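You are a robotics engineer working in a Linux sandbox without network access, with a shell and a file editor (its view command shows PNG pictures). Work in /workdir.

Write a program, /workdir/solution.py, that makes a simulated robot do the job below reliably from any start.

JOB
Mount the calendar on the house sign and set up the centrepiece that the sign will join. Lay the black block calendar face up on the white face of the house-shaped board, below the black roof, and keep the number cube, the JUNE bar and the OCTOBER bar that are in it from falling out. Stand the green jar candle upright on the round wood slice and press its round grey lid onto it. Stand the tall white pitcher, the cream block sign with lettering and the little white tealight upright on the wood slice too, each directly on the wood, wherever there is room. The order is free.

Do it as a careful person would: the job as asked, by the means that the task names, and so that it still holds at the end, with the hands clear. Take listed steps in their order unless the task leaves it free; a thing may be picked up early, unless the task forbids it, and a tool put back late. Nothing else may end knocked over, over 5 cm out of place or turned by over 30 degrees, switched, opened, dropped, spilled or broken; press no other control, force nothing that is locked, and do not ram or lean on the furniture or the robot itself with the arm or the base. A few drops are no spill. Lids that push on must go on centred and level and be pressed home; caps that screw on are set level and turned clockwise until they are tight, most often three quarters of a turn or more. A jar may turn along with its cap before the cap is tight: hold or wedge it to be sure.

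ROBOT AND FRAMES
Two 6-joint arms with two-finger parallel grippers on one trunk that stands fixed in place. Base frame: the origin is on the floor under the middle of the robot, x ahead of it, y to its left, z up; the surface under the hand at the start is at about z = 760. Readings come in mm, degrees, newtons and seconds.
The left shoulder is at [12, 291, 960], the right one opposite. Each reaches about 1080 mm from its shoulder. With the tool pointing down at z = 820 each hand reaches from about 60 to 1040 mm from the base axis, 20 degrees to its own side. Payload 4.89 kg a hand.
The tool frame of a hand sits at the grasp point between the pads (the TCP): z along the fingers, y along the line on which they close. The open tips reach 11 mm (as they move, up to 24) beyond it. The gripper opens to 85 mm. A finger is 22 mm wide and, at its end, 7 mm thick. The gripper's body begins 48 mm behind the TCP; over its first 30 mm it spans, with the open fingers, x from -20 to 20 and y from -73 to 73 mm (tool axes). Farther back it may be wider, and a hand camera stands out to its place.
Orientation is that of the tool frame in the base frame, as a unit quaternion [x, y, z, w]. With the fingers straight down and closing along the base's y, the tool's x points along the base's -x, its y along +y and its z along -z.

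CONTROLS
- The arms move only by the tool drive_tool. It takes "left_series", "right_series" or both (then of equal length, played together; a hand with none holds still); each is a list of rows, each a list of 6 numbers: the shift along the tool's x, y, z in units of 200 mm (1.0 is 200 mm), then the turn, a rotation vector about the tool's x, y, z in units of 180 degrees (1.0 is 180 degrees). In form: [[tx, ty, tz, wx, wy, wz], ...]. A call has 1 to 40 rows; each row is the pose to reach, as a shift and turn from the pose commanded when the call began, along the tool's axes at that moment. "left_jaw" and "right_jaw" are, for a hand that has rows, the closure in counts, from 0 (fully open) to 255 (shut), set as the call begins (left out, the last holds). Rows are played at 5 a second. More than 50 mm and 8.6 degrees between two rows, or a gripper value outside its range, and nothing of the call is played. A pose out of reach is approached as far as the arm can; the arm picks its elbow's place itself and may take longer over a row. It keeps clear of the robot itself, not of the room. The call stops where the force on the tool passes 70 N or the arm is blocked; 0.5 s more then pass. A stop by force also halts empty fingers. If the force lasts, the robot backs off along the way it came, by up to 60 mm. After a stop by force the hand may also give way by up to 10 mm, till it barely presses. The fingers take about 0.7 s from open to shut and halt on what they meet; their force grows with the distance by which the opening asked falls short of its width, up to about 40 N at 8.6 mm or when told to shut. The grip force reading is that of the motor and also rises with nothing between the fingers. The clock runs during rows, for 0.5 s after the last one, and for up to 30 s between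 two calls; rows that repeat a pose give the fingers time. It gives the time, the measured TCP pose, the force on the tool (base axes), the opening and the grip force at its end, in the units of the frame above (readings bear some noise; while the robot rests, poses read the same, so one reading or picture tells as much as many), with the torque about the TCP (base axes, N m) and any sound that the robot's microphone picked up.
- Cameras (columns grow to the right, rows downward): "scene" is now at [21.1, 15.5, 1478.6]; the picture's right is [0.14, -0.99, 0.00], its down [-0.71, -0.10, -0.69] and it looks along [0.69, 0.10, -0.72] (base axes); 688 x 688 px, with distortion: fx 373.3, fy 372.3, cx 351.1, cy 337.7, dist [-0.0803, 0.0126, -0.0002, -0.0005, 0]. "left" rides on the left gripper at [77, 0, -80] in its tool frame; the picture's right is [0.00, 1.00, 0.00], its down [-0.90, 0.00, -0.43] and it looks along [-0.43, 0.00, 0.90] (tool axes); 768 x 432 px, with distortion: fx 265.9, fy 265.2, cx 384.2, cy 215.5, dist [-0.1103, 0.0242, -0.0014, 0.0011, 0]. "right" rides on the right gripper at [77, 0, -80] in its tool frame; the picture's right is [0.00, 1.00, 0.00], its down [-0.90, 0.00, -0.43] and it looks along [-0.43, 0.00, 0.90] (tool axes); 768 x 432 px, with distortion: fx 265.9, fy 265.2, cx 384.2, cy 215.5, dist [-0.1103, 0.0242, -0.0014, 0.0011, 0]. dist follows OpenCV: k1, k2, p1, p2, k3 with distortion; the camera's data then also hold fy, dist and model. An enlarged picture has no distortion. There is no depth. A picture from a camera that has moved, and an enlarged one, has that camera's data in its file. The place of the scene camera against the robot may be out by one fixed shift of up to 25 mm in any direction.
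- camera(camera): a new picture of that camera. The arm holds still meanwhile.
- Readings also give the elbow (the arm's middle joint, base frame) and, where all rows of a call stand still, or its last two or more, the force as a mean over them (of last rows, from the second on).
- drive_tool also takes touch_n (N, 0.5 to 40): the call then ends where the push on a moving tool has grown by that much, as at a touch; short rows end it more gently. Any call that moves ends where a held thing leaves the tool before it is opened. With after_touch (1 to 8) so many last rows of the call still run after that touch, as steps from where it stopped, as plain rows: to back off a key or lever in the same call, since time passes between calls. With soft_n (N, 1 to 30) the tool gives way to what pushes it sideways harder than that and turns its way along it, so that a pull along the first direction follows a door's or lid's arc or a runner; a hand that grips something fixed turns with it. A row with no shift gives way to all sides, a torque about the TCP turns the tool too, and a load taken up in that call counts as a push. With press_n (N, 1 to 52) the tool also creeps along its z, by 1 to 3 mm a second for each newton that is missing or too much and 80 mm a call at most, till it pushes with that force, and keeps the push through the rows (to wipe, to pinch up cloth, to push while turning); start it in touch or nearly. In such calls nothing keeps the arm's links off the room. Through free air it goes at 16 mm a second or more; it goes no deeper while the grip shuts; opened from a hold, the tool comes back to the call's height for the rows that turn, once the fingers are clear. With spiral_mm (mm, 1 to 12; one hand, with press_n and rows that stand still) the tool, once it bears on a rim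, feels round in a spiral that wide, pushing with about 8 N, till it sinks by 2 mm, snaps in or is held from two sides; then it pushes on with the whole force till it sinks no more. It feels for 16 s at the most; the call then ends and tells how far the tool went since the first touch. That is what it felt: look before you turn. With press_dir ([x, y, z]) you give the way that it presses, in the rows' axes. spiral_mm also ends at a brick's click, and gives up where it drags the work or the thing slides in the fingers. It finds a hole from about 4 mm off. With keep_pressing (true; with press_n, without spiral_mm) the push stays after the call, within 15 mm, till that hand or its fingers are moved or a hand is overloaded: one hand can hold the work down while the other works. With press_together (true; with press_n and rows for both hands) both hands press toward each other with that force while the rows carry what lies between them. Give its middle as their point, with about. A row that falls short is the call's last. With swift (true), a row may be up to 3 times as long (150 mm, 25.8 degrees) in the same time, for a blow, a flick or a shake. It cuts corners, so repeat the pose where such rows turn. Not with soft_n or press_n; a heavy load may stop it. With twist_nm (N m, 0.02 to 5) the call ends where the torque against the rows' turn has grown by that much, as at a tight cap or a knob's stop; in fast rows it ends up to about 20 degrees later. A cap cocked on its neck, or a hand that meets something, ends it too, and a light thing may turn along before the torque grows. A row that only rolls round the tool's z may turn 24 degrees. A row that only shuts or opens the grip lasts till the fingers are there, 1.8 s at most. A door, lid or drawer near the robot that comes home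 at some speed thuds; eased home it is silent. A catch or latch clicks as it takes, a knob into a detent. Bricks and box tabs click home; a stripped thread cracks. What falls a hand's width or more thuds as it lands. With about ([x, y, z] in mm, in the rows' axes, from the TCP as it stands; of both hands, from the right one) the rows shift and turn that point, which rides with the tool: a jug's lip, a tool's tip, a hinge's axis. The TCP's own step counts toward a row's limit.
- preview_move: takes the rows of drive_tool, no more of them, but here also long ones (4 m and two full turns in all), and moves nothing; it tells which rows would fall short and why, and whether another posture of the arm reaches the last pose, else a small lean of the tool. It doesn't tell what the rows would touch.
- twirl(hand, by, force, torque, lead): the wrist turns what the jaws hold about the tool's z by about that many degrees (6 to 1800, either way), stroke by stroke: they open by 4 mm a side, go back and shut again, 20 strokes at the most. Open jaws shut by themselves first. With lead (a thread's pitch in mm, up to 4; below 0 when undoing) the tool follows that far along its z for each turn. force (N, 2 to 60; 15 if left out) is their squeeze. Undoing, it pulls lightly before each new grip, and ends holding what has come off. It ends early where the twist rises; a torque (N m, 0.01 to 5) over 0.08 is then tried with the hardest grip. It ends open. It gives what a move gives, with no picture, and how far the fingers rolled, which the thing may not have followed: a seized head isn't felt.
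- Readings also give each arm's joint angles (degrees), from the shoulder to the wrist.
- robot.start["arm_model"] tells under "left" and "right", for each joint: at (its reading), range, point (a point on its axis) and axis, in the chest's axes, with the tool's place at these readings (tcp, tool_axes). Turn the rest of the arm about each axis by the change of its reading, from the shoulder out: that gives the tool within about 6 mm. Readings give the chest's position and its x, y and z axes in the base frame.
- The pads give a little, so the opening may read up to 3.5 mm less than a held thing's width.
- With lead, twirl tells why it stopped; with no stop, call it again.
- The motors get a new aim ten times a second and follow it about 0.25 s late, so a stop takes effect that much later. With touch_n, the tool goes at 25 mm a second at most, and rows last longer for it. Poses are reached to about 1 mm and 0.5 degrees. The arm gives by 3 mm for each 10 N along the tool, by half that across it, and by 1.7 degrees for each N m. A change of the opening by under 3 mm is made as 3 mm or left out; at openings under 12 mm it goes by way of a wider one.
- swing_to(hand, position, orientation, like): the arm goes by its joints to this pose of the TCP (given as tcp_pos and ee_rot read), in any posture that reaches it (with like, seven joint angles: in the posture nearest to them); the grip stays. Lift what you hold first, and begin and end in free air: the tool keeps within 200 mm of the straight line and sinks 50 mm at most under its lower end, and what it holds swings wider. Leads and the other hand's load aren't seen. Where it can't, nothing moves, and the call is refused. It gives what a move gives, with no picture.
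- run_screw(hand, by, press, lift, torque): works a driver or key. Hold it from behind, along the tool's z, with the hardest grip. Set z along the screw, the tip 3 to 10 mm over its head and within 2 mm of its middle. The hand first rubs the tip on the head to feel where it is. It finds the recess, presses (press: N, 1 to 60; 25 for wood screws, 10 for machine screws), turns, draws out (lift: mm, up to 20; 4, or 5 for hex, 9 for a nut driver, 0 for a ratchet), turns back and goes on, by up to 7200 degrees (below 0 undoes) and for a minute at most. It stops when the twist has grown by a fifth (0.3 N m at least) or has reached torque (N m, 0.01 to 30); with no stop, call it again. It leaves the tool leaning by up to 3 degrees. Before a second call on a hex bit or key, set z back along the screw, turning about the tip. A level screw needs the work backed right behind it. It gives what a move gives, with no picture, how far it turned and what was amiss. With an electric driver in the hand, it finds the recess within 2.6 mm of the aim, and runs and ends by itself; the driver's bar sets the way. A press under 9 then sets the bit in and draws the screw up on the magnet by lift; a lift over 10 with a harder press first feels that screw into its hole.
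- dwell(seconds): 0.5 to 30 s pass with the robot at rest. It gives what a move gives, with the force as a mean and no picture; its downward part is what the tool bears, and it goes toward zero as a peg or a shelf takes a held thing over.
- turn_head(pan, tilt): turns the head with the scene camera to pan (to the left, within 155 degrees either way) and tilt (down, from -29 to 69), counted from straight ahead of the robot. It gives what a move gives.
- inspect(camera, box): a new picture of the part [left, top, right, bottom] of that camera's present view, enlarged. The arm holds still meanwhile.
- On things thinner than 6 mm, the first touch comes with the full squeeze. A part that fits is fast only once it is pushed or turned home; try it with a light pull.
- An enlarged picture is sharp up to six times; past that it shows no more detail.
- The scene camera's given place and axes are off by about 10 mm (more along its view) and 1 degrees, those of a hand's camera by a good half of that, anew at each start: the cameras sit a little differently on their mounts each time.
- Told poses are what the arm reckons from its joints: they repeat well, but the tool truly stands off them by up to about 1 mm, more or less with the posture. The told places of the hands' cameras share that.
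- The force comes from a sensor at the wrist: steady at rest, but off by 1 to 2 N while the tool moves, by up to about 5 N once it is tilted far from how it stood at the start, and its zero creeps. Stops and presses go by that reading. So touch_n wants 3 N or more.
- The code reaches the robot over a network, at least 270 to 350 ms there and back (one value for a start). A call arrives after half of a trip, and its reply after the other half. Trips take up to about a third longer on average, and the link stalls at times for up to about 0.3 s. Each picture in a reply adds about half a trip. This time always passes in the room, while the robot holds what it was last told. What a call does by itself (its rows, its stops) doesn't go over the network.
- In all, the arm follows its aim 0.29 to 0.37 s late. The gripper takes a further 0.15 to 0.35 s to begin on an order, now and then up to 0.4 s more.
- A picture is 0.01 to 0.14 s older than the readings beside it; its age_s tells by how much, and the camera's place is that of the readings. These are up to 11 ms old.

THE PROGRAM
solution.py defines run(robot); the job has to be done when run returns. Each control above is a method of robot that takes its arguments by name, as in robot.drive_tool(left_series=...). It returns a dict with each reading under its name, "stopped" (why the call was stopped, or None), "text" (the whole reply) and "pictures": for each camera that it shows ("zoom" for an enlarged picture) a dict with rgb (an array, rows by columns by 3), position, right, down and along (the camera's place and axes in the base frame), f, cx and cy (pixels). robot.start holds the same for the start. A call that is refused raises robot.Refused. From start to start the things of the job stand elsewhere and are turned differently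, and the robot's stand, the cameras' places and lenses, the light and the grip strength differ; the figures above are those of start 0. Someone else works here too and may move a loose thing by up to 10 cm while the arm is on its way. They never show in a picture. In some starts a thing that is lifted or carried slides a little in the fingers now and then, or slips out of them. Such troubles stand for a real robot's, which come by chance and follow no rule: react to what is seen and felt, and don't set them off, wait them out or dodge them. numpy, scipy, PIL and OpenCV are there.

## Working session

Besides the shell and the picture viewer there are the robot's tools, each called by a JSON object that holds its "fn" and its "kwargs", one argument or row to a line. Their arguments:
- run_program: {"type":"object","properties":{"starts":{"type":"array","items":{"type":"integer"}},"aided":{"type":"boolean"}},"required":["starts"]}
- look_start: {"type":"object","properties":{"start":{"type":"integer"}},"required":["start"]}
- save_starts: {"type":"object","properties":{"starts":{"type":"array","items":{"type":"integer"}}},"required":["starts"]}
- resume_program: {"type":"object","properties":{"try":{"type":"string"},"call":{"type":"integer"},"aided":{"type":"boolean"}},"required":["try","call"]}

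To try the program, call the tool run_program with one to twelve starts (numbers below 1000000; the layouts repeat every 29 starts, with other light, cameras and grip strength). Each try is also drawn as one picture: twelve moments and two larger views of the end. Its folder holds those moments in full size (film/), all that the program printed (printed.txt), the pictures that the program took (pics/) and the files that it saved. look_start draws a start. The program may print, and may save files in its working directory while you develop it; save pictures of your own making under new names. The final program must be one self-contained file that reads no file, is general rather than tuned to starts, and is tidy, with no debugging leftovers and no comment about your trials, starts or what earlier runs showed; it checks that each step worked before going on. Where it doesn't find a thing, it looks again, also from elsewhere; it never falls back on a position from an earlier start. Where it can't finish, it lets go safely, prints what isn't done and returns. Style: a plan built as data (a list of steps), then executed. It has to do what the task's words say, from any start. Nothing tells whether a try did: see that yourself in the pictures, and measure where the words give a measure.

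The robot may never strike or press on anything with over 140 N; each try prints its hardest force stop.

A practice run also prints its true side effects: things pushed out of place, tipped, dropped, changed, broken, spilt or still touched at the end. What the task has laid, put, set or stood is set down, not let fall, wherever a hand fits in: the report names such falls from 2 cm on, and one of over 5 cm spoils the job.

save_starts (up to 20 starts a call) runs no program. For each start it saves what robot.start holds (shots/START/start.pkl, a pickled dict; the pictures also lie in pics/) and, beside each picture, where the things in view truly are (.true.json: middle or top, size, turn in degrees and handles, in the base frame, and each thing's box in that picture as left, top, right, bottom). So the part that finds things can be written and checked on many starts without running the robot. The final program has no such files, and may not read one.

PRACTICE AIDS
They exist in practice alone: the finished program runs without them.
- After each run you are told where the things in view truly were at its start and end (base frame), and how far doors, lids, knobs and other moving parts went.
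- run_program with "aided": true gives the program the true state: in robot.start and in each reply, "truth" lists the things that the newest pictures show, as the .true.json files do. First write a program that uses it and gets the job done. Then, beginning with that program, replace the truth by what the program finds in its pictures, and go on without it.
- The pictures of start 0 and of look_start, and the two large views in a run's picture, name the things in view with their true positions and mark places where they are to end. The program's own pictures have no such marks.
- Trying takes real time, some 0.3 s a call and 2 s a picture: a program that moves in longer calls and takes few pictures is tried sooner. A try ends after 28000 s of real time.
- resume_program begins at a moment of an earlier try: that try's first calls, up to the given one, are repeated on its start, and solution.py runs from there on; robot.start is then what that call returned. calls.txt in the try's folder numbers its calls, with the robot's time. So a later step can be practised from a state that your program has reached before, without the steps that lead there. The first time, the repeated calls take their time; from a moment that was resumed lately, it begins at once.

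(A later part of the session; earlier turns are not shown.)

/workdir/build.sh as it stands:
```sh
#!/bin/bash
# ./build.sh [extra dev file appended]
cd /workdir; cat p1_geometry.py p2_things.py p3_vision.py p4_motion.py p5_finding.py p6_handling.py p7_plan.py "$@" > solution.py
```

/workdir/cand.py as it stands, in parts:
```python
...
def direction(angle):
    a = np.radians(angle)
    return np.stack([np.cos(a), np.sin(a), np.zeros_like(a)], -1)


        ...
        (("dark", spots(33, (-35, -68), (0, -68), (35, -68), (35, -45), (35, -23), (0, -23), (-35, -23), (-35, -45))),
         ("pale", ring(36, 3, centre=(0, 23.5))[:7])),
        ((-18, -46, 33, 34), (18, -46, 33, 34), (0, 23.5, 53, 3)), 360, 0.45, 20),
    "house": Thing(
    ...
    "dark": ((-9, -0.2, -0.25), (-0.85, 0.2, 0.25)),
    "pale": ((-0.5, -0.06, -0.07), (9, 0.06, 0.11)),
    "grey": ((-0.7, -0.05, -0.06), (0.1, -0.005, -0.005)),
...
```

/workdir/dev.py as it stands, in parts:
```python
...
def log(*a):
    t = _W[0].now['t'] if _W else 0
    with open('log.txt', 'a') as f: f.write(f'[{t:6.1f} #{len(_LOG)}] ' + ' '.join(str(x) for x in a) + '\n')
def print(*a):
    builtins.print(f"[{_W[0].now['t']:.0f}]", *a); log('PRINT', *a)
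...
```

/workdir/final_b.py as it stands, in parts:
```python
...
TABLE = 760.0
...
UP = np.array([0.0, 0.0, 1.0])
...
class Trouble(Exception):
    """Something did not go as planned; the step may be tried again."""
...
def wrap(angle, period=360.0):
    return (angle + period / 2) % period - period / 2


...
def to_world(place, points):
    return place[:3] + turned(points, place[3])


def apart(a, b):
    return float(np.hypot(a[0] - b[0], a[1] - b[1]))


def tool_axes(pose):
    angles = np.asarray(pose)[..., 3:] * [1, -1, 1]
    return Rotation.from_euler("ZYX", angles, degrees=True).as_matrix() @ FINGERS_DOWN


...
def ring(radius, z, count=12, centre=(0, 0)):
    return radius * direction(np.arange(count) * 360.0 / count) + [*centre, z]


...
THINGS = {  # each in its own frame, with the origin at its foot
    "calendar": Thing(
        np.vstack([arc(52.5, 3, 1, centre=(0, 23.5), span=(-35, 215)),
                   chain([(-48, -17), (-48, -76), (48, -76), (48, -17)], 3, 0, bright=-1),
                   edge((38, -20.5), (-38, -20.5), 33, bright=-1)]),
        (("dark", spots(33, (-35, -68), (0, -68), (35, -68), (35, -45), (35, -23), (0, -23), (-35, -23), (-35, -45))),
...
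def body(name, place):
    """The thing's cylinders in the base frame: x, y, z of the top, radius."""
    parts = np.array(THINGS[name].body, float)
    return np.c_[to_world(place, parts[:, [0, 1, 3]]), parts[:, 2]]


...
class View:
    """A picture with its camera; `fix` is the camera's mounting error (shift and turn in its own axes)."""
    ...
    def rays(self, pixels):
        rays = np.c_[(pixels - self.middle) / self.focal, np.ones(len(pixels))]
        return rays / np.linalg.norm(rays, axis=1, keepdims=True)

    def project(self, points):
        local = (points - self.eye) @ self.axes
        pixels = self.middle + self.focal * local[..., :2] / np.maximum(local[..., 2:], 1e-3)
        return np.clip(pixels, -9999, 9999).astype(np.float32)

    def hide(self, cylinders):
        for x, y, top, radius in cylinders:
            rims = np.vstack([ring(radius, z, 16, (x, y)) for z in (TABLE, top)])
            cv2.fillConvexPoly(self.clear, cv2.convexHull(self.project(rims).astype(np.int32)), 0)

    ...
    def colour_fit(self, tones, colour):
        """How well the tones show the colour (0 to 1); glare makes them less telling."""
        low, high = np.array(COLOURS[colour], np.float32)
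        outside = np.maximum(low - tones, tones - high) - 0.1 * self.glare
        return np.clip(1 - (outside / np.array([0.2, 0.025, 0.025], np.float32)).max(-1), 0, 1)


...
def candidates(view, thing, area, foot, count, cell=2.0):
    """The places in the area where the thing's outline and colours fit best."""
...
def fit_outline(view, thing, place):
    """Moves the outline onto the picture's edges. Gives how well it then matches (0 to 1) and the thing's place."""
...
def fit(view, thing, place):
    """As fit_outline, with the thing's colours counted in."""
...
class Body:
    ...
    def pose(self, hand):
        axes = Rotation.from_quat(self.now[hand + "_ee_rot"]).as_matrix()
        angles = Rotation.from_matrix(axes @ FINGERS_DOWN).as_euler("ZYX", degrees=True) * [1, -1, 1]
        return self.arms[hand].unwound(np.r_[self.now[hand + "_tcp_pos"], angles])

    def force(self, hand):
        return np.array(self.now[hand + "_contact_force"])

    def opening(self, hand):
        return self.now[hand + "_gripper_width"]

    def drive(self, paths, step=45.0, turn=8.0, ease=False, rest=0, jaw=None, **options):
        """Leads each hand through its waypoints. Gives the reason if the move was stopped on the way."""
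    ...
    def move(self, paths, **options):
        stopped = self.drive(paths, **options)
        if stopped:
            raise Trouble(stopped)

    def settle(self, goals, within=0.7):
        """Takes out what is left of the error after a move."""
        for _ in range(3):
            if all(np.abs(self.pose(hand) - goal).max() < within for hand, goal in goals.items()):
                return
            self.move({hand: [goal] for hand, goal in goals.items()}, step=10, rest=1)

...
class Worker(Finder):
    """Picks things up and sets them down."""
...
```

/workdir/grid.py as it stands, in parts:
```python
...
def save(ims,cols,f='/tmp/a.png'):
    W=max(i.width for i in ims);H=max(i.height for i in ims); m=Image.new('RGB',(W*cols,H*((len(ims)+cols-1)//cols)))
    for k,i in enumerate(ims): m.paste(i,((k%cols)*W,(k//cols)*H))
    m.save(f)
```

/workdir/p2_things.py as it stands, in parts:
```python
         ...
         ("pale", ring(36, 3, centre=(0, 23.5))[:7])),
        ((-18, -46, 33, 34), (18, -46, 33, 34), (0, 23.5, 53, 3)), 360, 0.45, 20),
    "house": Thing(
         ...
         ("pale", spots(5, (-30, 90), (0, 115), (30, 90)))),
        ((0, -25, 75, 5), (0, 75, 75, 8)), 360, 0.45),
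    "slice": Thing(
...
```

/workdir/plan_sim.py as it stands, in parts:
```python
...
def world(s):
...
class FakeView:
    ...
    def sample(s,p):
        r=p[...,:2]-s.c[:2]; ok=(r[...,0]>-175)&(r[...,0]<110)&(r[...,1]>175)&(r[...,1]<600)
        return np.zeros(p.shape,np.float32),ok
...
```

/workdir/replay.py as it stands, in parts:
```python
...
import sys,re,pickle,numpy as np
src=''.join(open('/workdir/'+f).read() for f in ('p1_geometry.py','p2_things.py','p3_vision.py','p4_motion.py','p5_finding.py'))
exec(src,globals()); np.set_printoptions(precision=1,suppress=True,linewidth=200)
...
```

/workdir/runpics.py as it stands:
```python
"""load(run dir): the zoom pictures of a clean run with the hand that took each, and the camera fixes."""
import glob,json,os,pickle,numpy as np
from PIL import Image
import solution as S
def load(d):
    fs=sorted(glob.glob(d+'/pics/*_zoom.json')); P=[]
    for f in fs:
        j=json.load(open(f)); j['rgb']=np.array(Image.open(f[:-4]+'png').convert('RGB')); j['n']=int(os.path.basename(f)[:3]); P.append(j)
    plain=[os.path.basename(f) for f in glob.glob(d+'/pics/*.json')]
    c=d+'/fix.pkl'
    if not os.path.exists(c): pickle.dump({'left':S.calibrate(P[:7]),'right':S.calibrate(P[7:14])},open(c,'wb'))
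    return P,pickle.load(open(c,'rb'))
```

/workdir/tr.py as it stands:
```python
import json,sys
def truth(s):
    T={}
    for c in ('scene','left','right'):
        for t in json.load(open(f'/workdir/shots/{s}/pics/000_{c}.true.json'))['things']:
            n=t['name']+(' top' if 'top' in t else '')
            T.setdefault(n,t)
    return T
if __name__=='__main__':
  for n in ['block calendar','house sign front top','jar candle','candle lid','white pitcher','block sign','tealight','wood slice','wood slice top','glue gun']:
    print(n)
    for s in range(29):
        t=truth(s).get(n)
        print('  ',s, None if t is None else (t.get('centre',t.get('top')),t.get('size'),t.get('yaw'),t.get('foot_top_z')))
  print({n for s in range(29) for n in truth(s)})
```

```bash
cd /workdir && cat > audit.py <<'E'
"""audit.py MODULE things: best true and best false match of each look in the clean runs."""
import os; os.environ['OMP_NUM_THREADS']=os.environ['OPENBLAS_NUM_THREADS']='1'
import sys,glob,importlib,pickle,cv2; cv2.setNumThreads(1)
from runpics import load
from plan_sim import world
S=importlib.import_module(sys.argv[1]); globals().update({k:v for k,v in vars(S).items() if not k.startswith('__')})
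NAMES=sys.argv[2].split(',')
def one(d):
    s=int(d.split('start')[-1]); W=world(s%29); P,fix=load(d); c=W['slice']; nan=np.nan; out=[]
    E={'calendar':np.r_[to_world(W['house'],[0,3,5]),W['house'][3]],'tealight':c+[102,-12,25,nan],'jar':c+[22,-75,25,nan],'sign':c+[-88,8,25,0],'lid':c+[22,-75,110,nan],'pitcher':c+[22,70,25,nan]}
    if s in (451,454): e=E['calendar']; E['calendar']=np.r_[to_world(e,[0,-92,0]),e[3]+180]
    for p in P[17:]:
        if p['position'][0]<150 or abs(p['cy']/p['f']-0.925)>0.05: continue
        v0=View(p); mid=np.array(p['rgb'].shape[1::-1])/2
        for n in NAMES:
            T=THINGS[n]
            for tag,true in (('start',W.get(n)),('end',E.get(n)),('stage',c+[40,0,25,nan] if n=='calendar' else None)):
                if true is None: continue
                top=true[:3]+T.height*UP; ray=v0.axes@v0.rays(mid[None])[0]; hit=v0.eye+ray*(top[2]-v0.eye[2])/ray[2]
                dist=np.linalg.norm(hit-v0.eye)
                if apart(hit,top)>(110 if n=='calendar' and tag!='stage' else 25): continue
                if tag=='stage' and dist>330: continue
                best=None
                for h in fix:
                    v=View(p,fix[h]); good,bad=(0,None),(0,None)
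                    if n in('house','slice') and p['n']>130:
                        v.hide(np.vstack([body(m,np.nan_to_num(q)) for m,q in E.items() if q[2]+THINGS[m].height>TABLE+T.height+4]))
                    for k,(_,pl) in enumerate(candidates(v,T,hit[:2]+np.array([[-140],[140]]),true[2],7)):
                        m,q=fit(v,T,pl)
                        ok=apart(q,true)<16 and not (T.period and abs(wrap(q[3]-true[3],T.period))>15)
                        if ok and m>good[0] and k<3: good=(m,q)
                        if not ok and m>bad[0]: bad=(m,q)
                    err=apart(good[1],true) if good[0] else 99
                    if best is None or err<best[0]: best=(err,good,bad,h)
                out.append((n,tag,d[5:],p['n'],round(dist),*best))
    return out
if __name__=='__main__':
    import multiprocessing as mp
    runs=sorted(glob.glob('runs/'+(sys.argv[3] if len(sys.argv)>3 else '03[3-7]')+'_start*'))
    with mp.Pool(2) as pool: R=sum(pool.map(one,runs,1),[])
    pickle.dump(R,open('/tmp/audit_%s.pkl'%'_'.join(NAMES),'wb'))
    for n in NAMES:
        for tag in('start','stage','end'):
            r=[x for x in R if x[:2]==(n,tag)]
            if r: print(n,tag,len(r),'true',np.percentile([x[6][0] for x in r],[0,5,25,50,100]).round(2),'false',np.percentile([x[7][0] for x in r],[50,75,95,100]).round(2))
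E
cat > /tmp/pl.py <<'E'
import sys; sys.path.insert(0,'/workdir')
from runpics import *; from solution import *; from plan_sim import world
import glob
np.set_printoptions(precision=2,suppress=True,linewidth=200)
tiles=[]
for d in sorted(glob.glob('/workdir/runs/03[57]_start*')):
    s=int(d.split('start')[-1]); t=world(s%29)['calendar']; P,fix=load(d)
    for p in P[17:24]:
        v=View(p,fix['left']); px=v.project((t[:3]+30*UP)[None])[0]/p['rgb'].shape[1::-1]
        if abs(px[0]-.5)<.08 and abs(px[1]-.5)<.35:
            m,q=max((fit_outline(View(p,fix[h]),THINGS['calendar'],t)+(h,) for h in fix),key=lambda e:e[0])[:2]
            rows=[]
            for r in (30,36,42,45,47,49,51,56):
                tn,sh=v.sample(to_world(q,ring(r,3,72,(0,23.5))[np.r_[0:40,68:72]])[None]); b=tn[sh][:,0]
                rows.append('r%d %s'%(r,np.percentile(b,[15,50,85]) if len(b) else '-'))
            print(s,'%.2f'%m,*rows[1:])
            g=np.stack(np.meshgrid(np.arange(-70,70,.6),np.arange(90,-90,-.6),[3]),-1).reshape(-1,3)
            tiles.append(cv2.remap(p['rgb'],v.project(to_world(q,g)).reshape(300,-1,2),None,cv2.INTER_LINEAR)); break
tiles=tiles[:18]
Image.fromarray(np.vstack([np.hstack(tiles[k:k+6]) for k in range(0,len(tiles)-5,6)])).save('/tmp/m.png')
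E
python /tmp/pl.py
```

```text
421 0.69 r36 [-0.02 -0.01  0.  ] r42 [-0.86 -0.52 -0.02] r45 [-0.78 -0.5  -0.02] r47 [-1.39 -0.53 -0.02] r49 [-1.89 -0.55 -0.03] r51 [-1.79 -0.55 -0.25] r56 [-0.09 -0.05 -0.01]
422 0.77 r36 [-0.02 -0.01 -0.01] r42 [-1.03 -0.52 -0.01] r45 [-0.78 -0.52 -0.01] r47 [-1.43 -0.53 -0.01] r49 [-1.86 -0.53 -0.02] r51 [-1.88 -0.55 -0.15] r56 [-0.11 -0.06 -0.04]
423 0.69 r36 [-0.03 -0.01  0.  ] r42 [-0.97 -0.52 -0.02] r45 [-1.   -0.52 -0.01] r47 [-1.36 -0.54 -0.02] r49 [-1.78 -0.54 -0.02] r51 [-1.86 -0.57 -0.15] r56 [-0.15 -0.09 -0.05]
424 0.66 r36 [-0.02 -0.    0.  ] r42 [-0.79 -0.43 -0.01] r45 [-0.89 -0.53 -0.01] r47 [-1.23 -0.51 -0.03] r49 [-1.67 -0.54 -0.05] r51 [-1.76 -0.55 -0.14] r56 [-0.13 -0.08 -0.06]
425 0.69 r36 [-0.01 -0.    0.01] r42 [-0.63 -0.49 -0.02] r45 [-0.96 -0.48 -0.01] r47 [-1.45 -0.53 -0.02] r49 [-1.52 -0.54 -0.01] r51 [-0.84 -0.44 -0.24] r56 [-0.11 -0.04 -0.02]
426 0.67 r36 [-0.53 -0.01  0.  ] r42 [-0.46 -0.11 -0.01] r45 [-0.47 -0.04  0.  ] r47 [-0.46 -0.01  0.01] r49 [-0.49 -0.    0.01] r51 [-0.36  0.    0.01] r56 [-0.26  0.    0.01]
427 0.63 r36 [-0.01 -0.    0.01] r42 [-0.66 -0.36 -0.02] r45 [-0.81 -0.51 -0.01] r47 [-0.97 -0.53 -0.01] r49 [-1.58 -0.56 -0.01] r51 [-1.7  -0.54 -0.17] r56 [-0.08 -0.06 -0.04]
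428 0.79 r36 [-0.03  0.01  0.01] r42 [-0.81 -0.45 -0.02] r45 [-0.66 -0.5  -0.01] r47 [-1.29 -0.53 -0.02] r49 [-1.85 -0.51 -0.02] r51 [-1.53 -0.49 -0.2 ] r56 [-0.05 -0.03 -0.02]
450 0.77 r36 [-0.02 -0.01 -0.  ] r42 [-1.01 -0.52 -0.02] r45 [-0.93 -0.52 -0.02] r47 [-1.58 -0.56 -0.03] r49 [-1.91 -0.54 -0.04] r51 [-1.93 -0.56 -0.11] r56 [-0.13 -0.06 -0.02]
451 0.79 r36 [-0.01 -0.    0.  ] r42 [-1.18 -0.54 -0.02] r45 [-1.89 -0.53 -0.01] r47 [-1.74 -0.54 -0.01] r49 [-1.84 -0.54 -0.03] r51 [-1.77 -0.55 -0.4 ] r56 [-0.1  -0.06 -0.03]
452 0.66 r36 [-0.82 -0.2   0.01] r42 [-0.45 -0.12  0.  ] r45 [-0.32 -0.02  0.  ] r47 [-0.26 -0.    0.01] r49 [-0.3  -0.01  0.01] r51 [-0.54  0.    0.01] r56 [-0.58 -0.03  0.01]
453 0.71 r36 [-0.03  0.    0.01] r42 [-0.97 -0.47 -0.03] r45 [-0.79 -0.51 -0.01] r47 [-1.68 -0.52 -0.02] r49 [-1.92 -0.54  0.  ] r51 [-1.64 -0.48 -0.27] r56 [-0.08 -0.06 -0.03]
454 0.61 r36 [-0.06 -0.01  0.  ] r42 [-0.49 -0.38 -0.04] r45 [-0.7  -0.41 -0.03] r47 [-1.63 -0.44 -0.05] r49 [-1.86 -0.44 -0.08] r51 [-1.6  -0.46 -0.25] r56 [-0.13 -0.1  -0.05]
455 0.67 r36 [-0.22 -0.01  0.  ] r42 [-0.91 -0.5   0.  ] r45 [-1.66 -0.53 -0.  ] r47 [-1.37 -0.55 -0.29] r49 [-0.55 -0.26 -0.15] r51 [-0.5  -0.11 -0.03] r56 [-0.03 -0.01  0.01]
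456 0.61 r36 [-0.56 -0.16  0.  ] r42 [-0.58 -0.07  0.  ] r45 [-0.32 -0.02  0.  ] r47 [-0.38 -0.01  0.  ] r49 [-0.34 -0.02  0.01] r51 [-0.39 -0.02  0.01] r56 [-0.41 -0.02  0.01]
457 0.74 r36 [-0.01 -0.    0.  ] r42 [-0.74 -0.37 -0.02] r45 [-0.62 -0.47 -0.01] r47 [-1.11 -0.47 -0.01] r49 [-1.71 -0.49 -0.01] r51 [-1.8  -0.49 -0.17] r56 [-0.03 -0.01 -0.  ]
458 0.86 r36 [-0.17 -0.01 -0.  ] r42 [-0.76 -0.04 -0.  ] r45 [-1.04 -0.32 -0.04] r47 [-1.4  -0.55 -0.16] r49 [-1.1  -0.55 -0.28] r51 [-0.6  -0.41 -0.14] r56 [-0.33 -0.09 -0.01]
459 0.78 r36 [-0.03  0.    0.01] r42 [-0.67 -0.41 -0.02] r45 [-0.79 -0.5  -0.01] r47 [-1.26 -0.53 -0.02] r49 [-1.68 -0.53 -0.04] r51 [-1.21 -0.51 -0.2 ] r56 [-0.1  -0.04 -0.02]
460 0.80 r36 [-0.07 -0.    0.  ] r42 [-0.94 -0.49 -0.01] r45 [-0.99 -0.54 -0.02] r47 [-1.6  -0.55 -0.04] r49 [-1.85 -0.55 -0.07] r51 [-1.78 -0.54 -0.13] r56 [-0.1  -0.07 -0.05]
461 0.91 r36 [-0.03  0.    0.  ] r42 [-0.75 -0.44 -0.01] r45 [-0.93 -0.51 -0.01] r47 [-1.25 -0.51 -0.03] r49 [-1.69 -0.55 -0.06] r51 [-1.57 -0.59 -0.17] r56 [-0.11 -0.05 -0.03]
```

View /tmp/m.png

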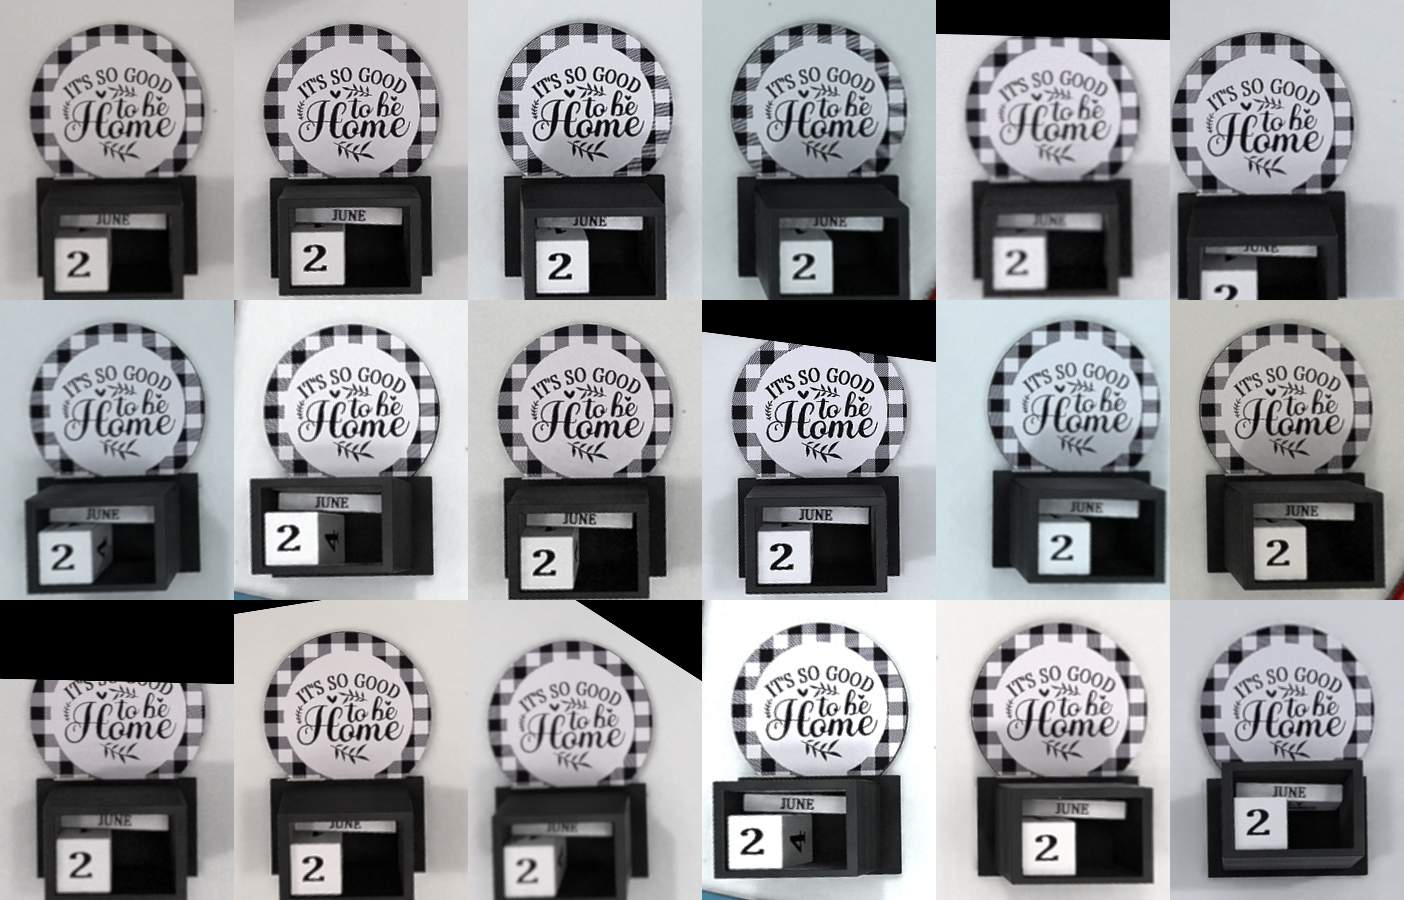

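```bash
cd /workdir && cat > /tmp/pl2.py <<'E'
import sys; sys.path.insert(0,'/workdir')
from runpics import *; from solution import *; from plan_sim import world
import glob
np.set_printoptions(precision=2,suppress=True,linewidth=200)
maps=[]; rings=[]
g=np.stack(np.meshgrid(np.arange(-60,60,.25),np.arange(83.5,-36.5,-.25),[3]),-1).reshape(-1,3)
for d in sorted(glob.glob('/workdir/runs/03[457]_start*')):
    s=int(d.split('start')[-1]); t=world(s%29)['calendar']; P,fix=load(d)
    for p in P[17:24]:
        v=View(p); px=v.project((t[:3]+30*UP)[None])[0]/p['rgb'].shape[1::-1]
        if abs(px[0]-.5)<.08 and abs(px[1]-.5)<.12:
            m,q,h=min((fit_outline(View(p,fix[h]),THINGS['calendar'],t)+(h,) for h in fix),key=lambda e:apart(e[1],t)+5*(e[0]<.5))
            if apart(q,t)>2.5: continue
            v=View(p,fix[h]); maps.append(v.sample(to_world(q,g).reshape(480,480,3))[0][...,0])
            rings.append(v.sample(to_world(q,ring(47,3,72,(0,23.5)))[None])[0][0]); break
M=np.array(maps); print(len(M)); R=np.array(rings)
for k in range(72): print(k*5, np.percentile(R[:,k,0],[10,50,90]), np.abs(R[:,k,1:]).max(0)) if not 45<k<63 else None
im=np.hstack([np.median(M,0),np.percentile(M,90,axis=0)]); Image.fromarray((np.exp(im)*220).clip(0,255).astype(np.uint8)).save('/tmp/m.png')
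E
python /tmp/pl2.py
```

```text
21
0 [-0.58 -0.53 -0.51] [0.03 0.05]
5 [-0.53 -0.46 -0.28] [0.02 0.05]
10 [-0.02  0.    0.01] [0.02 0.02]
15 [-0.1  -0.02  0.  ] [0.02 0.04]
20 [-0.56 -0.54 -0.48] [0.03 0.05]
25 [-0.64 -0.54 -0.45] [0.03 0.06]
30 [-0.53 -0.41 -0.36] [0.02 0.05]
35 [-0.58 -0.54 -0.5 ] [0.04 0.09]
40 [-1.93 -1.52 -0.88] [0.07 0.11]
45 [-1.63 -1.12 -0.9 ] [0.04 0.11]
50 [-0.55 -0.52 -0.43] [0.02 0.06]
55 [-0.16 -0.01  0.  ] [0.02 0.02]
60 [-0.53 -0.4  -0.29] [0.03 0.05]
65 [-0.56 -0.54 -0.49] [0.03 0.06]
70 [-0.51 -0.34 -0.23] [0.03 0.04]
75 [-0.34 -0.14 -0.04] [0.02 0.05]
80 [-0.63 -0.47 -0.28] [0.03 0.05]
85 [-1.96 -1.85 -1.5 ] [0.06 0.11]
90 [-1.94 -1.76 -1.33] [0.05 0.11]
95 [-0.56 -0.52 -0.43] [0.02 0.05]
100 [-0.56 -0.47 -0.38] [0.02 0.04]
105 [-1.46 -0.97 -0.73] [0.06 0.11]
110 [-0.68 -0.56 -0.5 ] [0.03 0.07]
115 [-0.06 -0.    0.01] [0.02 0.03]
120 [-0.01  0.    0.01] [0.02 0.02]
125 [-0.39 -0.22 -0.08] [0.02 0.04]
130 [-1.84 -1.55 -1.24] [0.05 0.11]
135 [-2.02 -1.96 -1.86] [0.08 0.14]
140 [-0.72 -0.58 -0.5 ] [0.03 0.06]
145 [-0.02 -0.    0.01] [0.02 0.05]
150 [-0.01  0.    0.01] [0.02 0.02]
155 [-0.44 -0.33 -0.26] [0.02 0.05]
160 [-1.68 -1.23 -0.93] [0.04 0.09]
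165 [-1.37 -1.01 -0.78] [0.04 0.09]
170 [-0.58 -0.54 -0.5 ] [0.03 0.06]
175 [-0.87 -0.71 -0.59] [0.03 0.09]
180 [-2.02 -1.97 -1.93] [0.07 0.12]
185 [-1.64 -1.2  -0.93] [0.06 0.09]
190 [-0.58 -0.56 -0.52] [0.03 0.06]
195 [-0.86 -0.7  -0.59] [0.03 0.08]
200 [-1.93 -1.69 -1.29] [0.08 0.12]
205 [-0.83 -0.6  -0.51] [0.03 0.05]
210 [-0.21 -0.05 -0.02] [0.02 0.04]
215 [-0.22 -0.07 -0.04] [0.02 0.03]
220 [-0.79 -0.61 -0.55] [0.03 0.06]
225 [-2.05 -1.91 -1.47] [0.05 0.11]
315 [-1.25 -0.93 -0.71] [0.03 0.07]
320 [-2.18 -1.98 -1.91] [0.07 0.12]
325 [-1.07 -0.7  -0.57] [0.03 0.06]
330 [-0.77 -0.57 -0.53] [0.03 0.06]
335 [-0.6  -0.38 -0.11] [0.02 0.05]
340 [-0.66 -0.56 -0.51] [0.03 0.05]
345 [-0.52 -0.42 -0.27] [0.02 0.05]
350 [-0.03 -0.    0.  ] [0.02 0.02]
355 [-0.14 -0.04  0.  ] [0.02 0.04]
```

View /tmp/m.png

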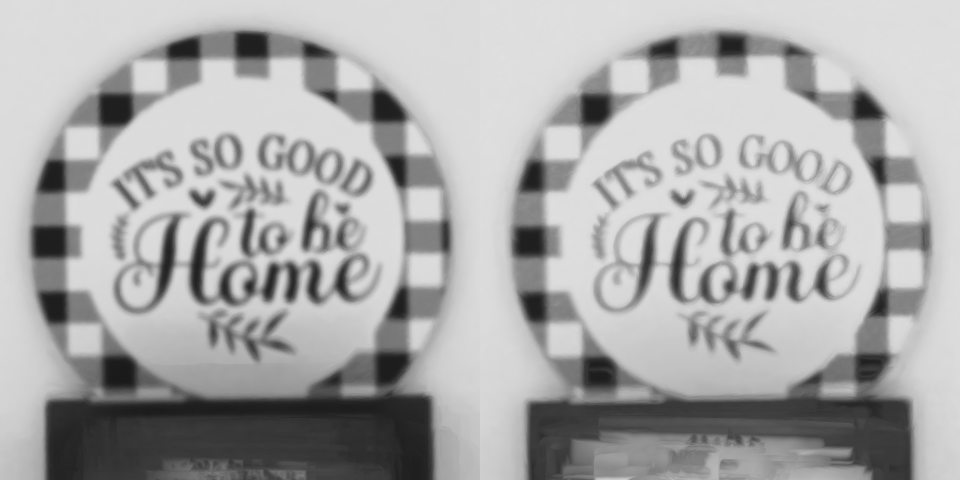

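```bash
cd /workdir && python - <<'E'
p='p2_things.py'; s=open(p).read()
old='''         ("pale", ring(36, 3, centre=(0, 23.5))[:7])),
'''
new='''         ("pale", ring(36, 3, centre=(0, 23.5))[:7]),
         ("plaid", 47 * direction(np.array([25, 35, 45, 90, 105, 135, 165, 180, 195.0])) + [0, 23.5, 3])),
'''
assert old in s; open(p,'w').write(s.replace(old,new))
p='p3_vision.py'; s=open(p).read()
old='''    "pale": ((-0.5,'''
new='''    "plaid": ((-9, -0.1, -0.15), (-0.45, 0.1, 0.15)),
    "pale": ((-0.5,'''
assert old in s; open(p,'w').write(s.replace(old,new))
E
cat p1_geometry.py p2_things.py p3_vision.py p4_motion.py p5_finding.py p6_handling.py p7_plan.py > cand.py
time python audit.py cand calendar
```

```text
calendar start 101 true [0.   0.36 0.66 0.73 0.91] false [0.12 0.14 0.17 0.28]
calendar stage 24 true [0.61 0.63 0.78 0.83 0.9 ] false [0.12 0.14 0.17 0.18]
calendar end 287 true [0.   0.   0.   0.64 0.91] false [0.08 0.1  0.14 0.83]
real	1m44.439s
user	3m20.191s
sys	0m4.348s
```

```bash
cd /workdir && cat > /tmp/low.py <<'E'
import pickle,sys,numpy as np
np.set_printoptions(precision=0,suppress=True,linewidth=200)
R=pickle.load(open(sys.argv[1],'rb')); lo,hi=float(sys.argv[2]),float(sys.argv[3]); zero=0
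for n,tag,d,k,dist,err,good,bad,h in R:
    if good[0]==0 and bad[0]<hi and tag=='end': zero+=1; continue
    if good[0]<lo or bad[0]>hi: print(n,tag,d,k,dist,'true %.2f'%good[0],'false %.2f'%bad[0],bad[1],h)
print(zero,'looks at the empty end place')
E
python /tmp/low.py /tmp/audit_calendar.pkl 0.56 0.3
```

```text
calendar end 033_start401 75 237 true 0.00 false 0.49 [911.  71. 765. 264.] left
calendar end 033_start402 56 330 true 0.00 false 0.66 [934.  98. 765. 358.] left
calendar end 033_start403 56 330 true 0.00 false 0.41 [955.  75. 765. 274.] left
calendar end 033_start405 55 329 true 0.00 false 0.83 [938.  70. 765. 269.] left
calendar start 034_start414 66 259 true 0.54 false 0.11 [918.  45. 760. 349.] right
calendar start 037_start451 66 263 true 0.36 false 0.13 [836. 102. 760. 126.] left
calendar start 037_start451 69 256 true 0.00 false 0.18 [875.  82. 760. 264.] left
calendar start 037_start451 89 255 true 0.00 false 0.03 [878.  84. 760. 253.] left
calendar end 037_start451 113 256 true 0.17 false 0.06 [867. -82. 765. 256.] right
calendar end 037_start451 299 481 true 0.53 false 0.13 [847. -70. 765.  75.] right
calendar start 037_start451 302 487 true 0.00 false 0.02 [822. -27. 760. 148.] left
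calendar end 037_start451 335 256 true 0.25 false 0.03 [947. -93. 765.  95.] right
calendar end 037_start451 403 481 true 0.54 false 0.12 [827. -51. 765. 120.] right
calendar start 037_start451 406 489 true 0.00 false 0.00 None left
calendar start 037_start453 63 254 true 0.40 false 0.28 [920.  47. 760. 339.] left
calendar start 037_start453 80 256 true 0.52 false 0.23 [921.  47. 760. 339.] left
calendar end 037_start453 121 256 true 0.52 false 0.10 [ 962. -161.  765.   56.] left
calendar start 037_start454 61 255 true 0.27 false 0.03 [947.  66. 760. 260.] left
calendar start 037_start454 81 329 true 0.45 false 0.05 [950.  71. 760. 264.] left
calendar start 037_start454 105 331 true 0.45 false 0.05 [950.  70. 760. 264.] left
calendar end 037_start454 127 240 true 0.25 false 0.09 [866. -90. 765. 147.] right
calendar end 037_start455 256 333 true 0.49 false 0.10 [ 970. -157.  765.   55.] left
calendar end 037_start455 258 256 true 0.45 false 0.13 [ 968. -159.  765.   53.] left
calendar end 037_start460 119 253 true 0.54 false 0.09 [1019. -110.  765.   52.] left
114 looks at the empty end place
```

```bash
cd /workdir && time python audit.py cand house,pitcher,sign,jar,lid,tealight; python /tmp/low.py /tmp/audit_house_pitcher_sign_jar_lid_tealight.pkl 0.0 0.42 | head -80
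```

```text
house start 257 true [0.5  0.64 0.72 0.79 0.97] false [0.15 0.18 0.25 0.33]
pitcher start 64 true [0.77 0.79 0.82 0.85 0.95] false [0.21 0.25 0.29 0.45]
pitcher end 85 true [0.18 0.58 0.85 0.87 0.93] false [0.27 0.3  0.38 0.81]
sign start 67 true [0.88 0.9  0.96 0.96 0.98] false [0.61 0.63 0.66 0.72]
sign end 85 true [0.87 0.94 0.99 0.99 1.  ] false [0.63 0.64 0.67 0.69]
jar start 70 true [0.   0.37 1.   1.   1.  ] false [0.08 0.1  0.21 0.94]
jar end 254 true [0.   0.   0.   0.   0.99] false [0.   0.07 0.11 0.18]
lid start 78 true [0.   0.89 0.94 0.95 0.98] false [0.26 0.3  0.38 0.52]
lid end 254 true [0.   0.   0.   0.99 1.  ] false [0.28 0.3  0.34 0.4 ]
tealight start 65 true [0.   0.78 0.81 0.87 0.98] false [0.36 0.43 0.5  0.95]
tealight end 85 true [0.83 0.99 0.99 0.99 1.  ] false [0.23 0.28 0.36 0.53]
sign start 033_start400 66 265 true 0.97 false 0.62 [ 652. -291.  760.   13.] right
tealight start 033_start400 73 265 true 0.91 false 0.44 [ 834. -235.  760.    0.] right
tealight start 033_start400 122 257 true 0.89 false 0.47 [931.  -1. 760.   0.] right
sign start 033_start400 166 260 true 0.97 false 0.62 [ 648. -292.  760.   13.] right
sign end 033_start400 184 260 true 0.99 false 0.65 [528.  61. 785.  90.] right
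lid start 033_start400 186 260 true 0.00 false 0.52 [ 488. -201.  760.    0.] left
sign end 033_start400 274 260 true 0.99 false 0.65 [529. 105. 785.  90.] left
sign start 033_start401 71 265 true 0.89 false 0.53 [ 590. -440.  760.   47.] right
tealight start 033_start401 108 256 true 0.97 false 0.48 [824. -41. 760.   0.] right
sign start 033_start401 152 261 true 0.96 false 0.59 [ 616. -412.  760.   47.] right
sign end 033_start401 171 260 true 0.99 false 0.63 [533.   1. 785.  90.] right
sign end 033_start401 257 262 true 0.99 false 0.65 [533.  44. 785.  90.] left
tealight start 033_start402 122 260 true 0.83 false 0.53 [ 831. -145.  760.    0.] right
sign start 033_start402 165 259 true 0.97 false 0.62 [ 692. -310.  760.  117.] right
sign end 033_start402 181 259 true 0.99 false 0.61 [533.   3. 785.  90.] right
sign end 033_start402 266 261 true 0.88 false 0.61 [533.  -1. 785.  91.] right
sign start 033_start403 147 261 true 0.96 false 0.55 [ 493. -465.  760.   94.] right
sign end 033_start403 164 260 true 0.87 false 0.60 [531.  -1. 785.  91.] left
sign end 033_start403 256 261 true 0.99 false 0.62 [532.  57. 785.  90.] left
sign start 033_start404 153 262 true 0.96 false 0.72 [ 490. -447.  760.  135.] right
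sign end 033_start404 171 259 true 0.97 false 0.66 [483.  96. 785.  90.] right
sign end 033_start404 263 259 true 0.99 false 0.66 [483.  94. 785.  90.] left
pitcher end 033_start404 269 261 true 0.18 false 0.81 [610. 144. 785.  61.] right
sign start 033_start405 150 260 true 0.96 false 0.57 [ 587. -445.  760.   88.] right
sign end 033_start405 170 259 true 0.99 false 0.60 [533.   1. 785.  90.] right
sign end 033_start405 261 261 true 0.99 false 0.66 [532.  45. 785.  90.] left
sign start 033_start406 118 259 true 0.98 false 0.65 [ 648. -425.  760.  149.] right
sign start 033_start406 195 261 true 0.98 false 0.65 [ 648. -425.  760.  149.] right
sign end 033_start406 212 261 true 0.99 false 0.61 [532.   8. 785.  90.] right
sign end 033_start406 304 263 true 0.99 false 0.62 [532.   8. 785.  90.] left
tealight start 033_start407 75 260 true 0.92 false 0.47 [ 822. -175.  760.    0.] right
tealight start 033_start407 137 258 true 0.00 false 0.95 [ 782. -147.  760.    0.] left
sign start 033_start407 179 259 true 0.96 false 0.45 [ 626. -464.  760.   22.] right
sign end 033_start407 197 260 true 0.99 false 0.62 [582.  56. 785.  90.] right
tealight end 033_start407 283 337 true 0.99 false 0.42 [655.  57. 785.   0.] right
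sign end 033_start407 293 259 true 0.99 false 0.60 [583.   0. 785.  90.] left
sign start 033_start408 173 260 true 0.97 false 0.59 [ 626. -536.  760.  147.] right
sign end 033_start408 191 260 true 0.99 false 0.64 [532. 103. 785.  90.] right
sign end 033_start408 280 260 true 0.99 false 0.60 [532. 106. 785.  90.] left
sign start 033_start409 66 264 true 0.92 false 0.65 [ 503. -490.  760.   17.] right
sign start 033_start409 167 258 true 0.93 false 0.63 [ 536. -481.  760.   17.] right
sign end 033_start409 186 260 true 0.99 false 0.63 [531.  50. 785.  90.] right
sign end 033_start409 277 260 true 0.99 false 0.62 [534. 106. 785.  90.] left
tealight start 033_start410 77 257 true 0.91 false 0.47 [821.  -3. 760.   0.] right
tealight start 033_start410 107 258 true 0.81 false 0.45 [ 681. -134.  760.    0.] right
sign start 033_start410 154 258 true 0.97 false 0.65 [ 519. -292.  760.  137.] right
sign end 033_start410 170 260 true 0.99 false 0.63 [531.  51. 785.  90.] right
sign end 033_start410 258 260 true 0.99 false 0.63 [533. 104. 785.  90.] left
sign start 033_start411 68 259 true 0.96 false 0.60 [ 471. -391.  760.   23.] right
tealight start 033_start411 75 260 true 0.90 false 0.49 [ 673. -123.  760.    0.] right
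jar start 033_start411 146 260 true 0.00 false 0.94 [ 673. -188.  760.    0.] left
sign start 033_start411 169 261 true 0.97 false 0.62 [ 467. -393.  760.   23.] right
sign end 033_start411 185 259 true 0.99 false 0.60 [483. 106. 785.  89.] right
sign end 033_start411 270 260 true 0.99 false 0.60 [483. 105. 785.  90.] left
sign start 034_start412 65 260 true 0.97 false 0.61 [ 622. -601.  760.   42.] right
tealight start 034_start412 122 257 true 0.92 false 0.50 [ 880. -221.  760.    0.] right
sign start 034_start412 164 261 true 0.97 false 0.61 [ 622. -601.  760.   42.] right
sign end 034_start412 180 259 true 0.99 false 0.64 [583.   7. 785.  90.] right
sign end 034_start412 277 259 true 0.99 false 0.63 [584.   6. 785.  90.] left
sign start 034_start413 68 260 true 0.97 false 0.64 [ 656. -353.  760.  161.] right
tealight start 034_start413 109 254 true 0.87 false 0.47 [ 925. -215.  760.    0.] right
sign start 034_start413 154 260 true 0.97 false 0.64 [ 656. -353.  760.  162.] right
sign end 034_start413 174 260 true 0.99 false 0.64 [530.   1. 785.  90.] right
sign end 034_start413 280 260 true 0.96 false 0.64 [532.  53. 785.  89.] left
sign end 034_start413 305 261 true 0.97 false 0.61 [532.  -2. 785.  90.] left
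sign start 034_start414 75 259 true 0.95 false 0.55 [ 467. -548.  760.   98.] left
tealight start 034_start414 124 260 true 0.00 false 0.90 [ 490. -377.  760.    0.] left
sign start 034_start414 169 259 true 0.92 false 0.54 [ 467. -548.  760.   98.] left
sign end 034_start414 190 261 true 0.99 false 0.64 [483.   4. 785.  90.] right
sign end 034_start414 289 260 true 0.99 false 0.64 [483.   4. 785.  90.] left
sign start 034_start415 71 258 true 0.97 false 0.63 [ 579. -528.  760.   38.] right
tealight start 034_start415 78 259 true 0.93 false 0.43 [889. -67. 760.   0.] right
sign start 034_start415 156 259 true 0.96 false 0.63 [ 576. -530.  760.   38.] right
sign end 034_start415 175 259 true 0.99 false 0.68 [533.  96. 785.  90.] right
sign end 034_start415 262 261 true 0.95 false 0.58 [532.  95. 785.  90.] left
sign start 034_start416 69 260 true 0.97 false 0.64 [ 652. -464.  760.  112.] right
sign start 034_start416 154 260 true 0.96 false 0.60 [ 648. -456.  760.  112.] right
sign end 034_start416 173 260 true 0.99 false 0.63 [583.  56. 785.  89.] right
sign end 034_start416 268 258 true 1.00 false 0.62 [584.  57. 785.  90.] left
sign start 034_start417 182 260 true 0.97 false 0.65 [ 554. -431.  760.   25.] right
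real	2m52.362s
user	5m24.592s
sys	0m10.443s
```

```bash
cd /workdir && cat > /tmp/c2.py <<'E'
import sys; sys.path.insert(0,'/workdir')
from runpics import *; from cand import *; import pickle
np.set_printoptions(precision=2,suppress=True,linewidth=200)
R=pickle.load(open('/tmp/audit_calendar.pkl','rb')); T=THINGS['calendar']; tiles=[]
for n,tag,d,k,dist,err,good,bad,h in R:
    if 0.3<good[0]<0.6 and '451' not in d and '454' not in d:
        P,fix=load('/workdir/runs/'+d); p=[q for q in P if q['n']==k][0]; v=View(p,fix[h]); m,q=fit_outline(v,T,good[1]); fs=[]
        for c,pts in T.colours:
            t,sh=v.sample(to_world(q,pts)[None]); fs.append((v.colour_fit(t,c)*sh).sum()/max(sh.sum(),.5*sh.size))
        print(d,k,h,'%.2f err %.1f outline %.2f'%(good[0],err,m),np.array(fs),'glare %.2f'%v.glare,t[0,:,0])
E
python /tmp/c2.py; python /tmp/low.py /tmp/audit_house_pitcher_sign_jar_lid_tealight.pkl 0.66 0.99 | head -30
```

```text
034_start414 66 right 0.54 err 1.8 outline 0.65 [0.89 1.   0.89] glare 0.00 [-0.12 -0.75 -0.96 -1.03 -1.89 -1.39 -1.13 -1.94 -0.93]
034_start415 84 left 0.57 err 2.3 outline 0.58 [1. 1. 1.] glare 0.00 [-0.66 -0.53 -0.8  -0.81 -0.56 -1.91 -0.53 -1.91 -1.29]
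035_start424 64 left 0.59 err 0.8 outline 0.63 [1. 1. 1.] glare 0.00 [-0.54 -0.52 -1.27 -1.94 -1.07 -1.95 -1.66 -2.   -0.58]
035_start425 61 left 0.59 err 0.8 outline 0.67 [1.   1.   0.86] glare 0.00 [-0.02 -0.94 -1.34 -1.37 -1.68 -1.57 -1.52 -1.6  -0.5 ]
035_start425 104 left 0.57 err 0.8 outline 0.60 [1. 1. 1.] glare 0.00 [-0.5  -0.51 -1.1  -1.73 -1.19 -1.96 -1.09 -1.99 -0.63]
035_start428 119 right 0.59 err 1.8 outline 0.58 [1.   1.   0.96] glare 0.00 [-0.5  -0.5  -1.81 -1.82 -0.97 -1.89 -1.45 -1.99 -0.58]
035_start428 267 right 0.58 err 2.1 outline 0.58 [1. 1. 1.] glare 0.69 [-0.48 -0.47 -1.85 -1.77 -0.96 -1.91 -1.49 -1.95 -0.5 ]
037_start453 63 left 0.40 err 1.4 outline 0.53 [0.54 1.   1.  ] glare 0.00 [-0.55 -0.54 -1.01 -1.11 -0.54 -1.52 -0.48 -1.99 -1.94]
037_start453 80 left 0.52 err 1.6 outline 0.56 [0.89 1.   1.  ] glare 0.00 [-0.57 -0.52 -0.87 -0.93 -0.67 -1.27 -0.47 -1.93 -1.95]
037_start453 121 left 0.52 err 2.7 outline 0.61 [1. 1. 1.] glare 0.00 [-0.55 -0.53 -0.85 -1.2  -1.4  -1.29 -0.99 -1.97 -0.95]
037_start453 272 left 0.57 err 3.3 outline 0.60 [1.   1.   0.97] glare 0.00 [-0.4  -0.52 -0.6  -0.67 -1.26 -0.98 -0.64 -2.03 -1.56]
037_start455 256 left 0.49 err 1.9 outline 0.56 [1.   1.   0.86] glare 0.00 [-0.45  0.01 -1.65 -1.52 -0.4  -1.78 -0.76 -1.84 -0.54]
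037_start455 258 left 0.45 err 1.4 outline 0.57 [0.88 1.   0.89] glare 0.00 [-0.49 -0.   -1.71 -1.5  -0.45 -1.32 -0.94 -1.82 -0.58]
037_start460 119 left 0.54 err 2.5 outline 0.64 [1.   1.   0.89] glare 0.00 [-0.22 -0.59 -1.03 -1.64 -2.01 -1.86 -1.88 -2.07 -0.45]
lid start 033_start400 186 260 true 0.00 false 0.52 [ 488. -201.  760.    0.] left
house start 033_start403 98 289 true 0.64 false 0.14 [949. -63. 760. 256.] right
pitcher end 033_start404 269 261 true 0.18 false 0.81 [610. 144. 785.  61.] right
tealight start 033_start407 137 258 true 0.00 false 0.95 [ 782. -147.  760.    0.] left
house start 033_start409 118 289 true 0.60 false 0.23 [962. -55. 760. 266.] right
house start 033_start409 263 290 true 0.50 false 0.18 [965. -64. 760. 270.] left
jar start 033_start411 146 260 true 0.00 false 0.94 [ 673. -188.  760.    0.] left
pitcher end 034_start412 251 255 true 0.58 false 0.27 [695.  23. 785. 264.] right
pitcher end 034_start412 285 256 true 0.62 false 0.29 [663.  37. 785. 100.] right
house start 034_start413 103 362 true 0.65 false 0.22 [ 965. -105.  760.  265.] right
house start 034_start413 105 288 true 0.65 false 0.20 [ 966. -103.  760.  264.] right
house start 034_start413 247 289 true 0.66 false 0.15 [968. -64. 760. 246.] right
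house start 034_start414 107 289 true 0.61 false 0.17 [ 911. -159.  760.  270.] right
tealight start 034_start414 124 260 true 0.00 false 0.90 [ 490. -377.  760.    0.] left
house start 034_start414 276 289 true 0.64 false 0.14 [ 910. -162.  760.  270.] right
pitcher end 034_start416 249 259 true 0.58 false 0.33 [672.  86. 785. 305.] right
pitcher end 034_start416 277 257 true 0.57 false 0.30 [671.  88. 785. 304.] right
house start 035_start424 119 288 true 0.59 false 0.13 [ 914. -161.  760.  270.] right
house start 035_start424 255 288 true 0.63 false 0.12 [ 920. -113.  760.  245.] right
jar start 035_start427 155 260 true 0.00 false 0.94 [ 642. -351.  760.    0.] left
house start 035_start428 116 363 true 0.61 false 0.17 [968. -62. 760. 244.] right
house start 035_start428 119 289 true 0.59 false 0.14 [967. -62. 760. 244.] right
house start 035_start428 267 289 true 0.61 false 0.14 [ 957. -115.  760.  271.] right
house start 036_start421 121 289 true 0.62 false 0.14 [904. -23. 760. 256.] right
house start 037_start450 119 288 true 0.60 false 0.21 [915. -55. 760. 266.] right
house start 037_start450 267 290 true 0.64 false 0.00 None right
pitcher end 037_start451 252 260 true 0.31 false 0.27 [622.  81. 785.   5.] left
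pitcher end 037_start451 355 261 true 0.27 false 0.28 [612. 147. 785. 219.] left
jar start 037_start456 161 259 true 0.00 false 0.18 [ 692. -328.  760.    0.] left
house start 037_start457 255 290 true 0.60 false 0.09 [977. -56. 760. 241.] left
```

```bash
cd /workdir && python - <<'E'
p='p2_things.py'; s=open(p).read()
s=s.replace("(0, 23.5, 53, 3)), 360, 0.45, 20)","(0, 23.5, 53, 3)), 360, 0.4, 20)").replace("((0, -25, 75, 5), (0, 75, 75, 8)), 360, 0.45)","((0, -25, 75, 5), (0, 75, 75, 8)), 360, 0.4)")
open(p,'w').write(s)
E
cat > exp4.py <<'E'

# ======== experiment: load along legged carries
def _legs(self, hand, grip, route):
    def row(tag):
        tq = np.array(self.now[hand + '_wrist_torque']) @ tool_axes(self.pose(hand))
        log('LEG', tag, 'w', grip.width, 'z %.0f' % (self.pose(hand)[2] - grip.pose[2] - 760), 'h %.0f' % self.pose(hand)[3], 'F', self.force(hand), 'T', (tq * 100).round(), 'gf', self.now[hand + '_grasp_force'], 'op', self.opening(hand))
    row('gripped')
    self.move({hand: route[:1]}, step=6, rest=3); row('lifted')
    for start in range(1, len(route), 4):
        st = self.drive({hand: route[start:start + 4]}, touch_n=3.5, rest=3 * (start // 4 % 2)); row(('rest ' if start // 4 % 2 else 'plain') + (' STOP' if st else ''))
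        if st: raise Trouble(st)
    self.settle({hand: route[-1]}, within=1.2)
_carry = Worker.carry
Worker.carry = lambda s, h, g, r: (_legs if g.width < 30 else _carry)(s, h, g, r)
_sd = Worker.set_down
def _set_down(s, h, g, u):
    _sd(s, h, g, u); log('LEG down unloaded', u, 'z %.1f' % (s.pose(h)[2] - g.pose[2] - 760))
Worker.set_down = _set_down
E
./build.sh dev.py exp4.py
```

```text
(no output)
```

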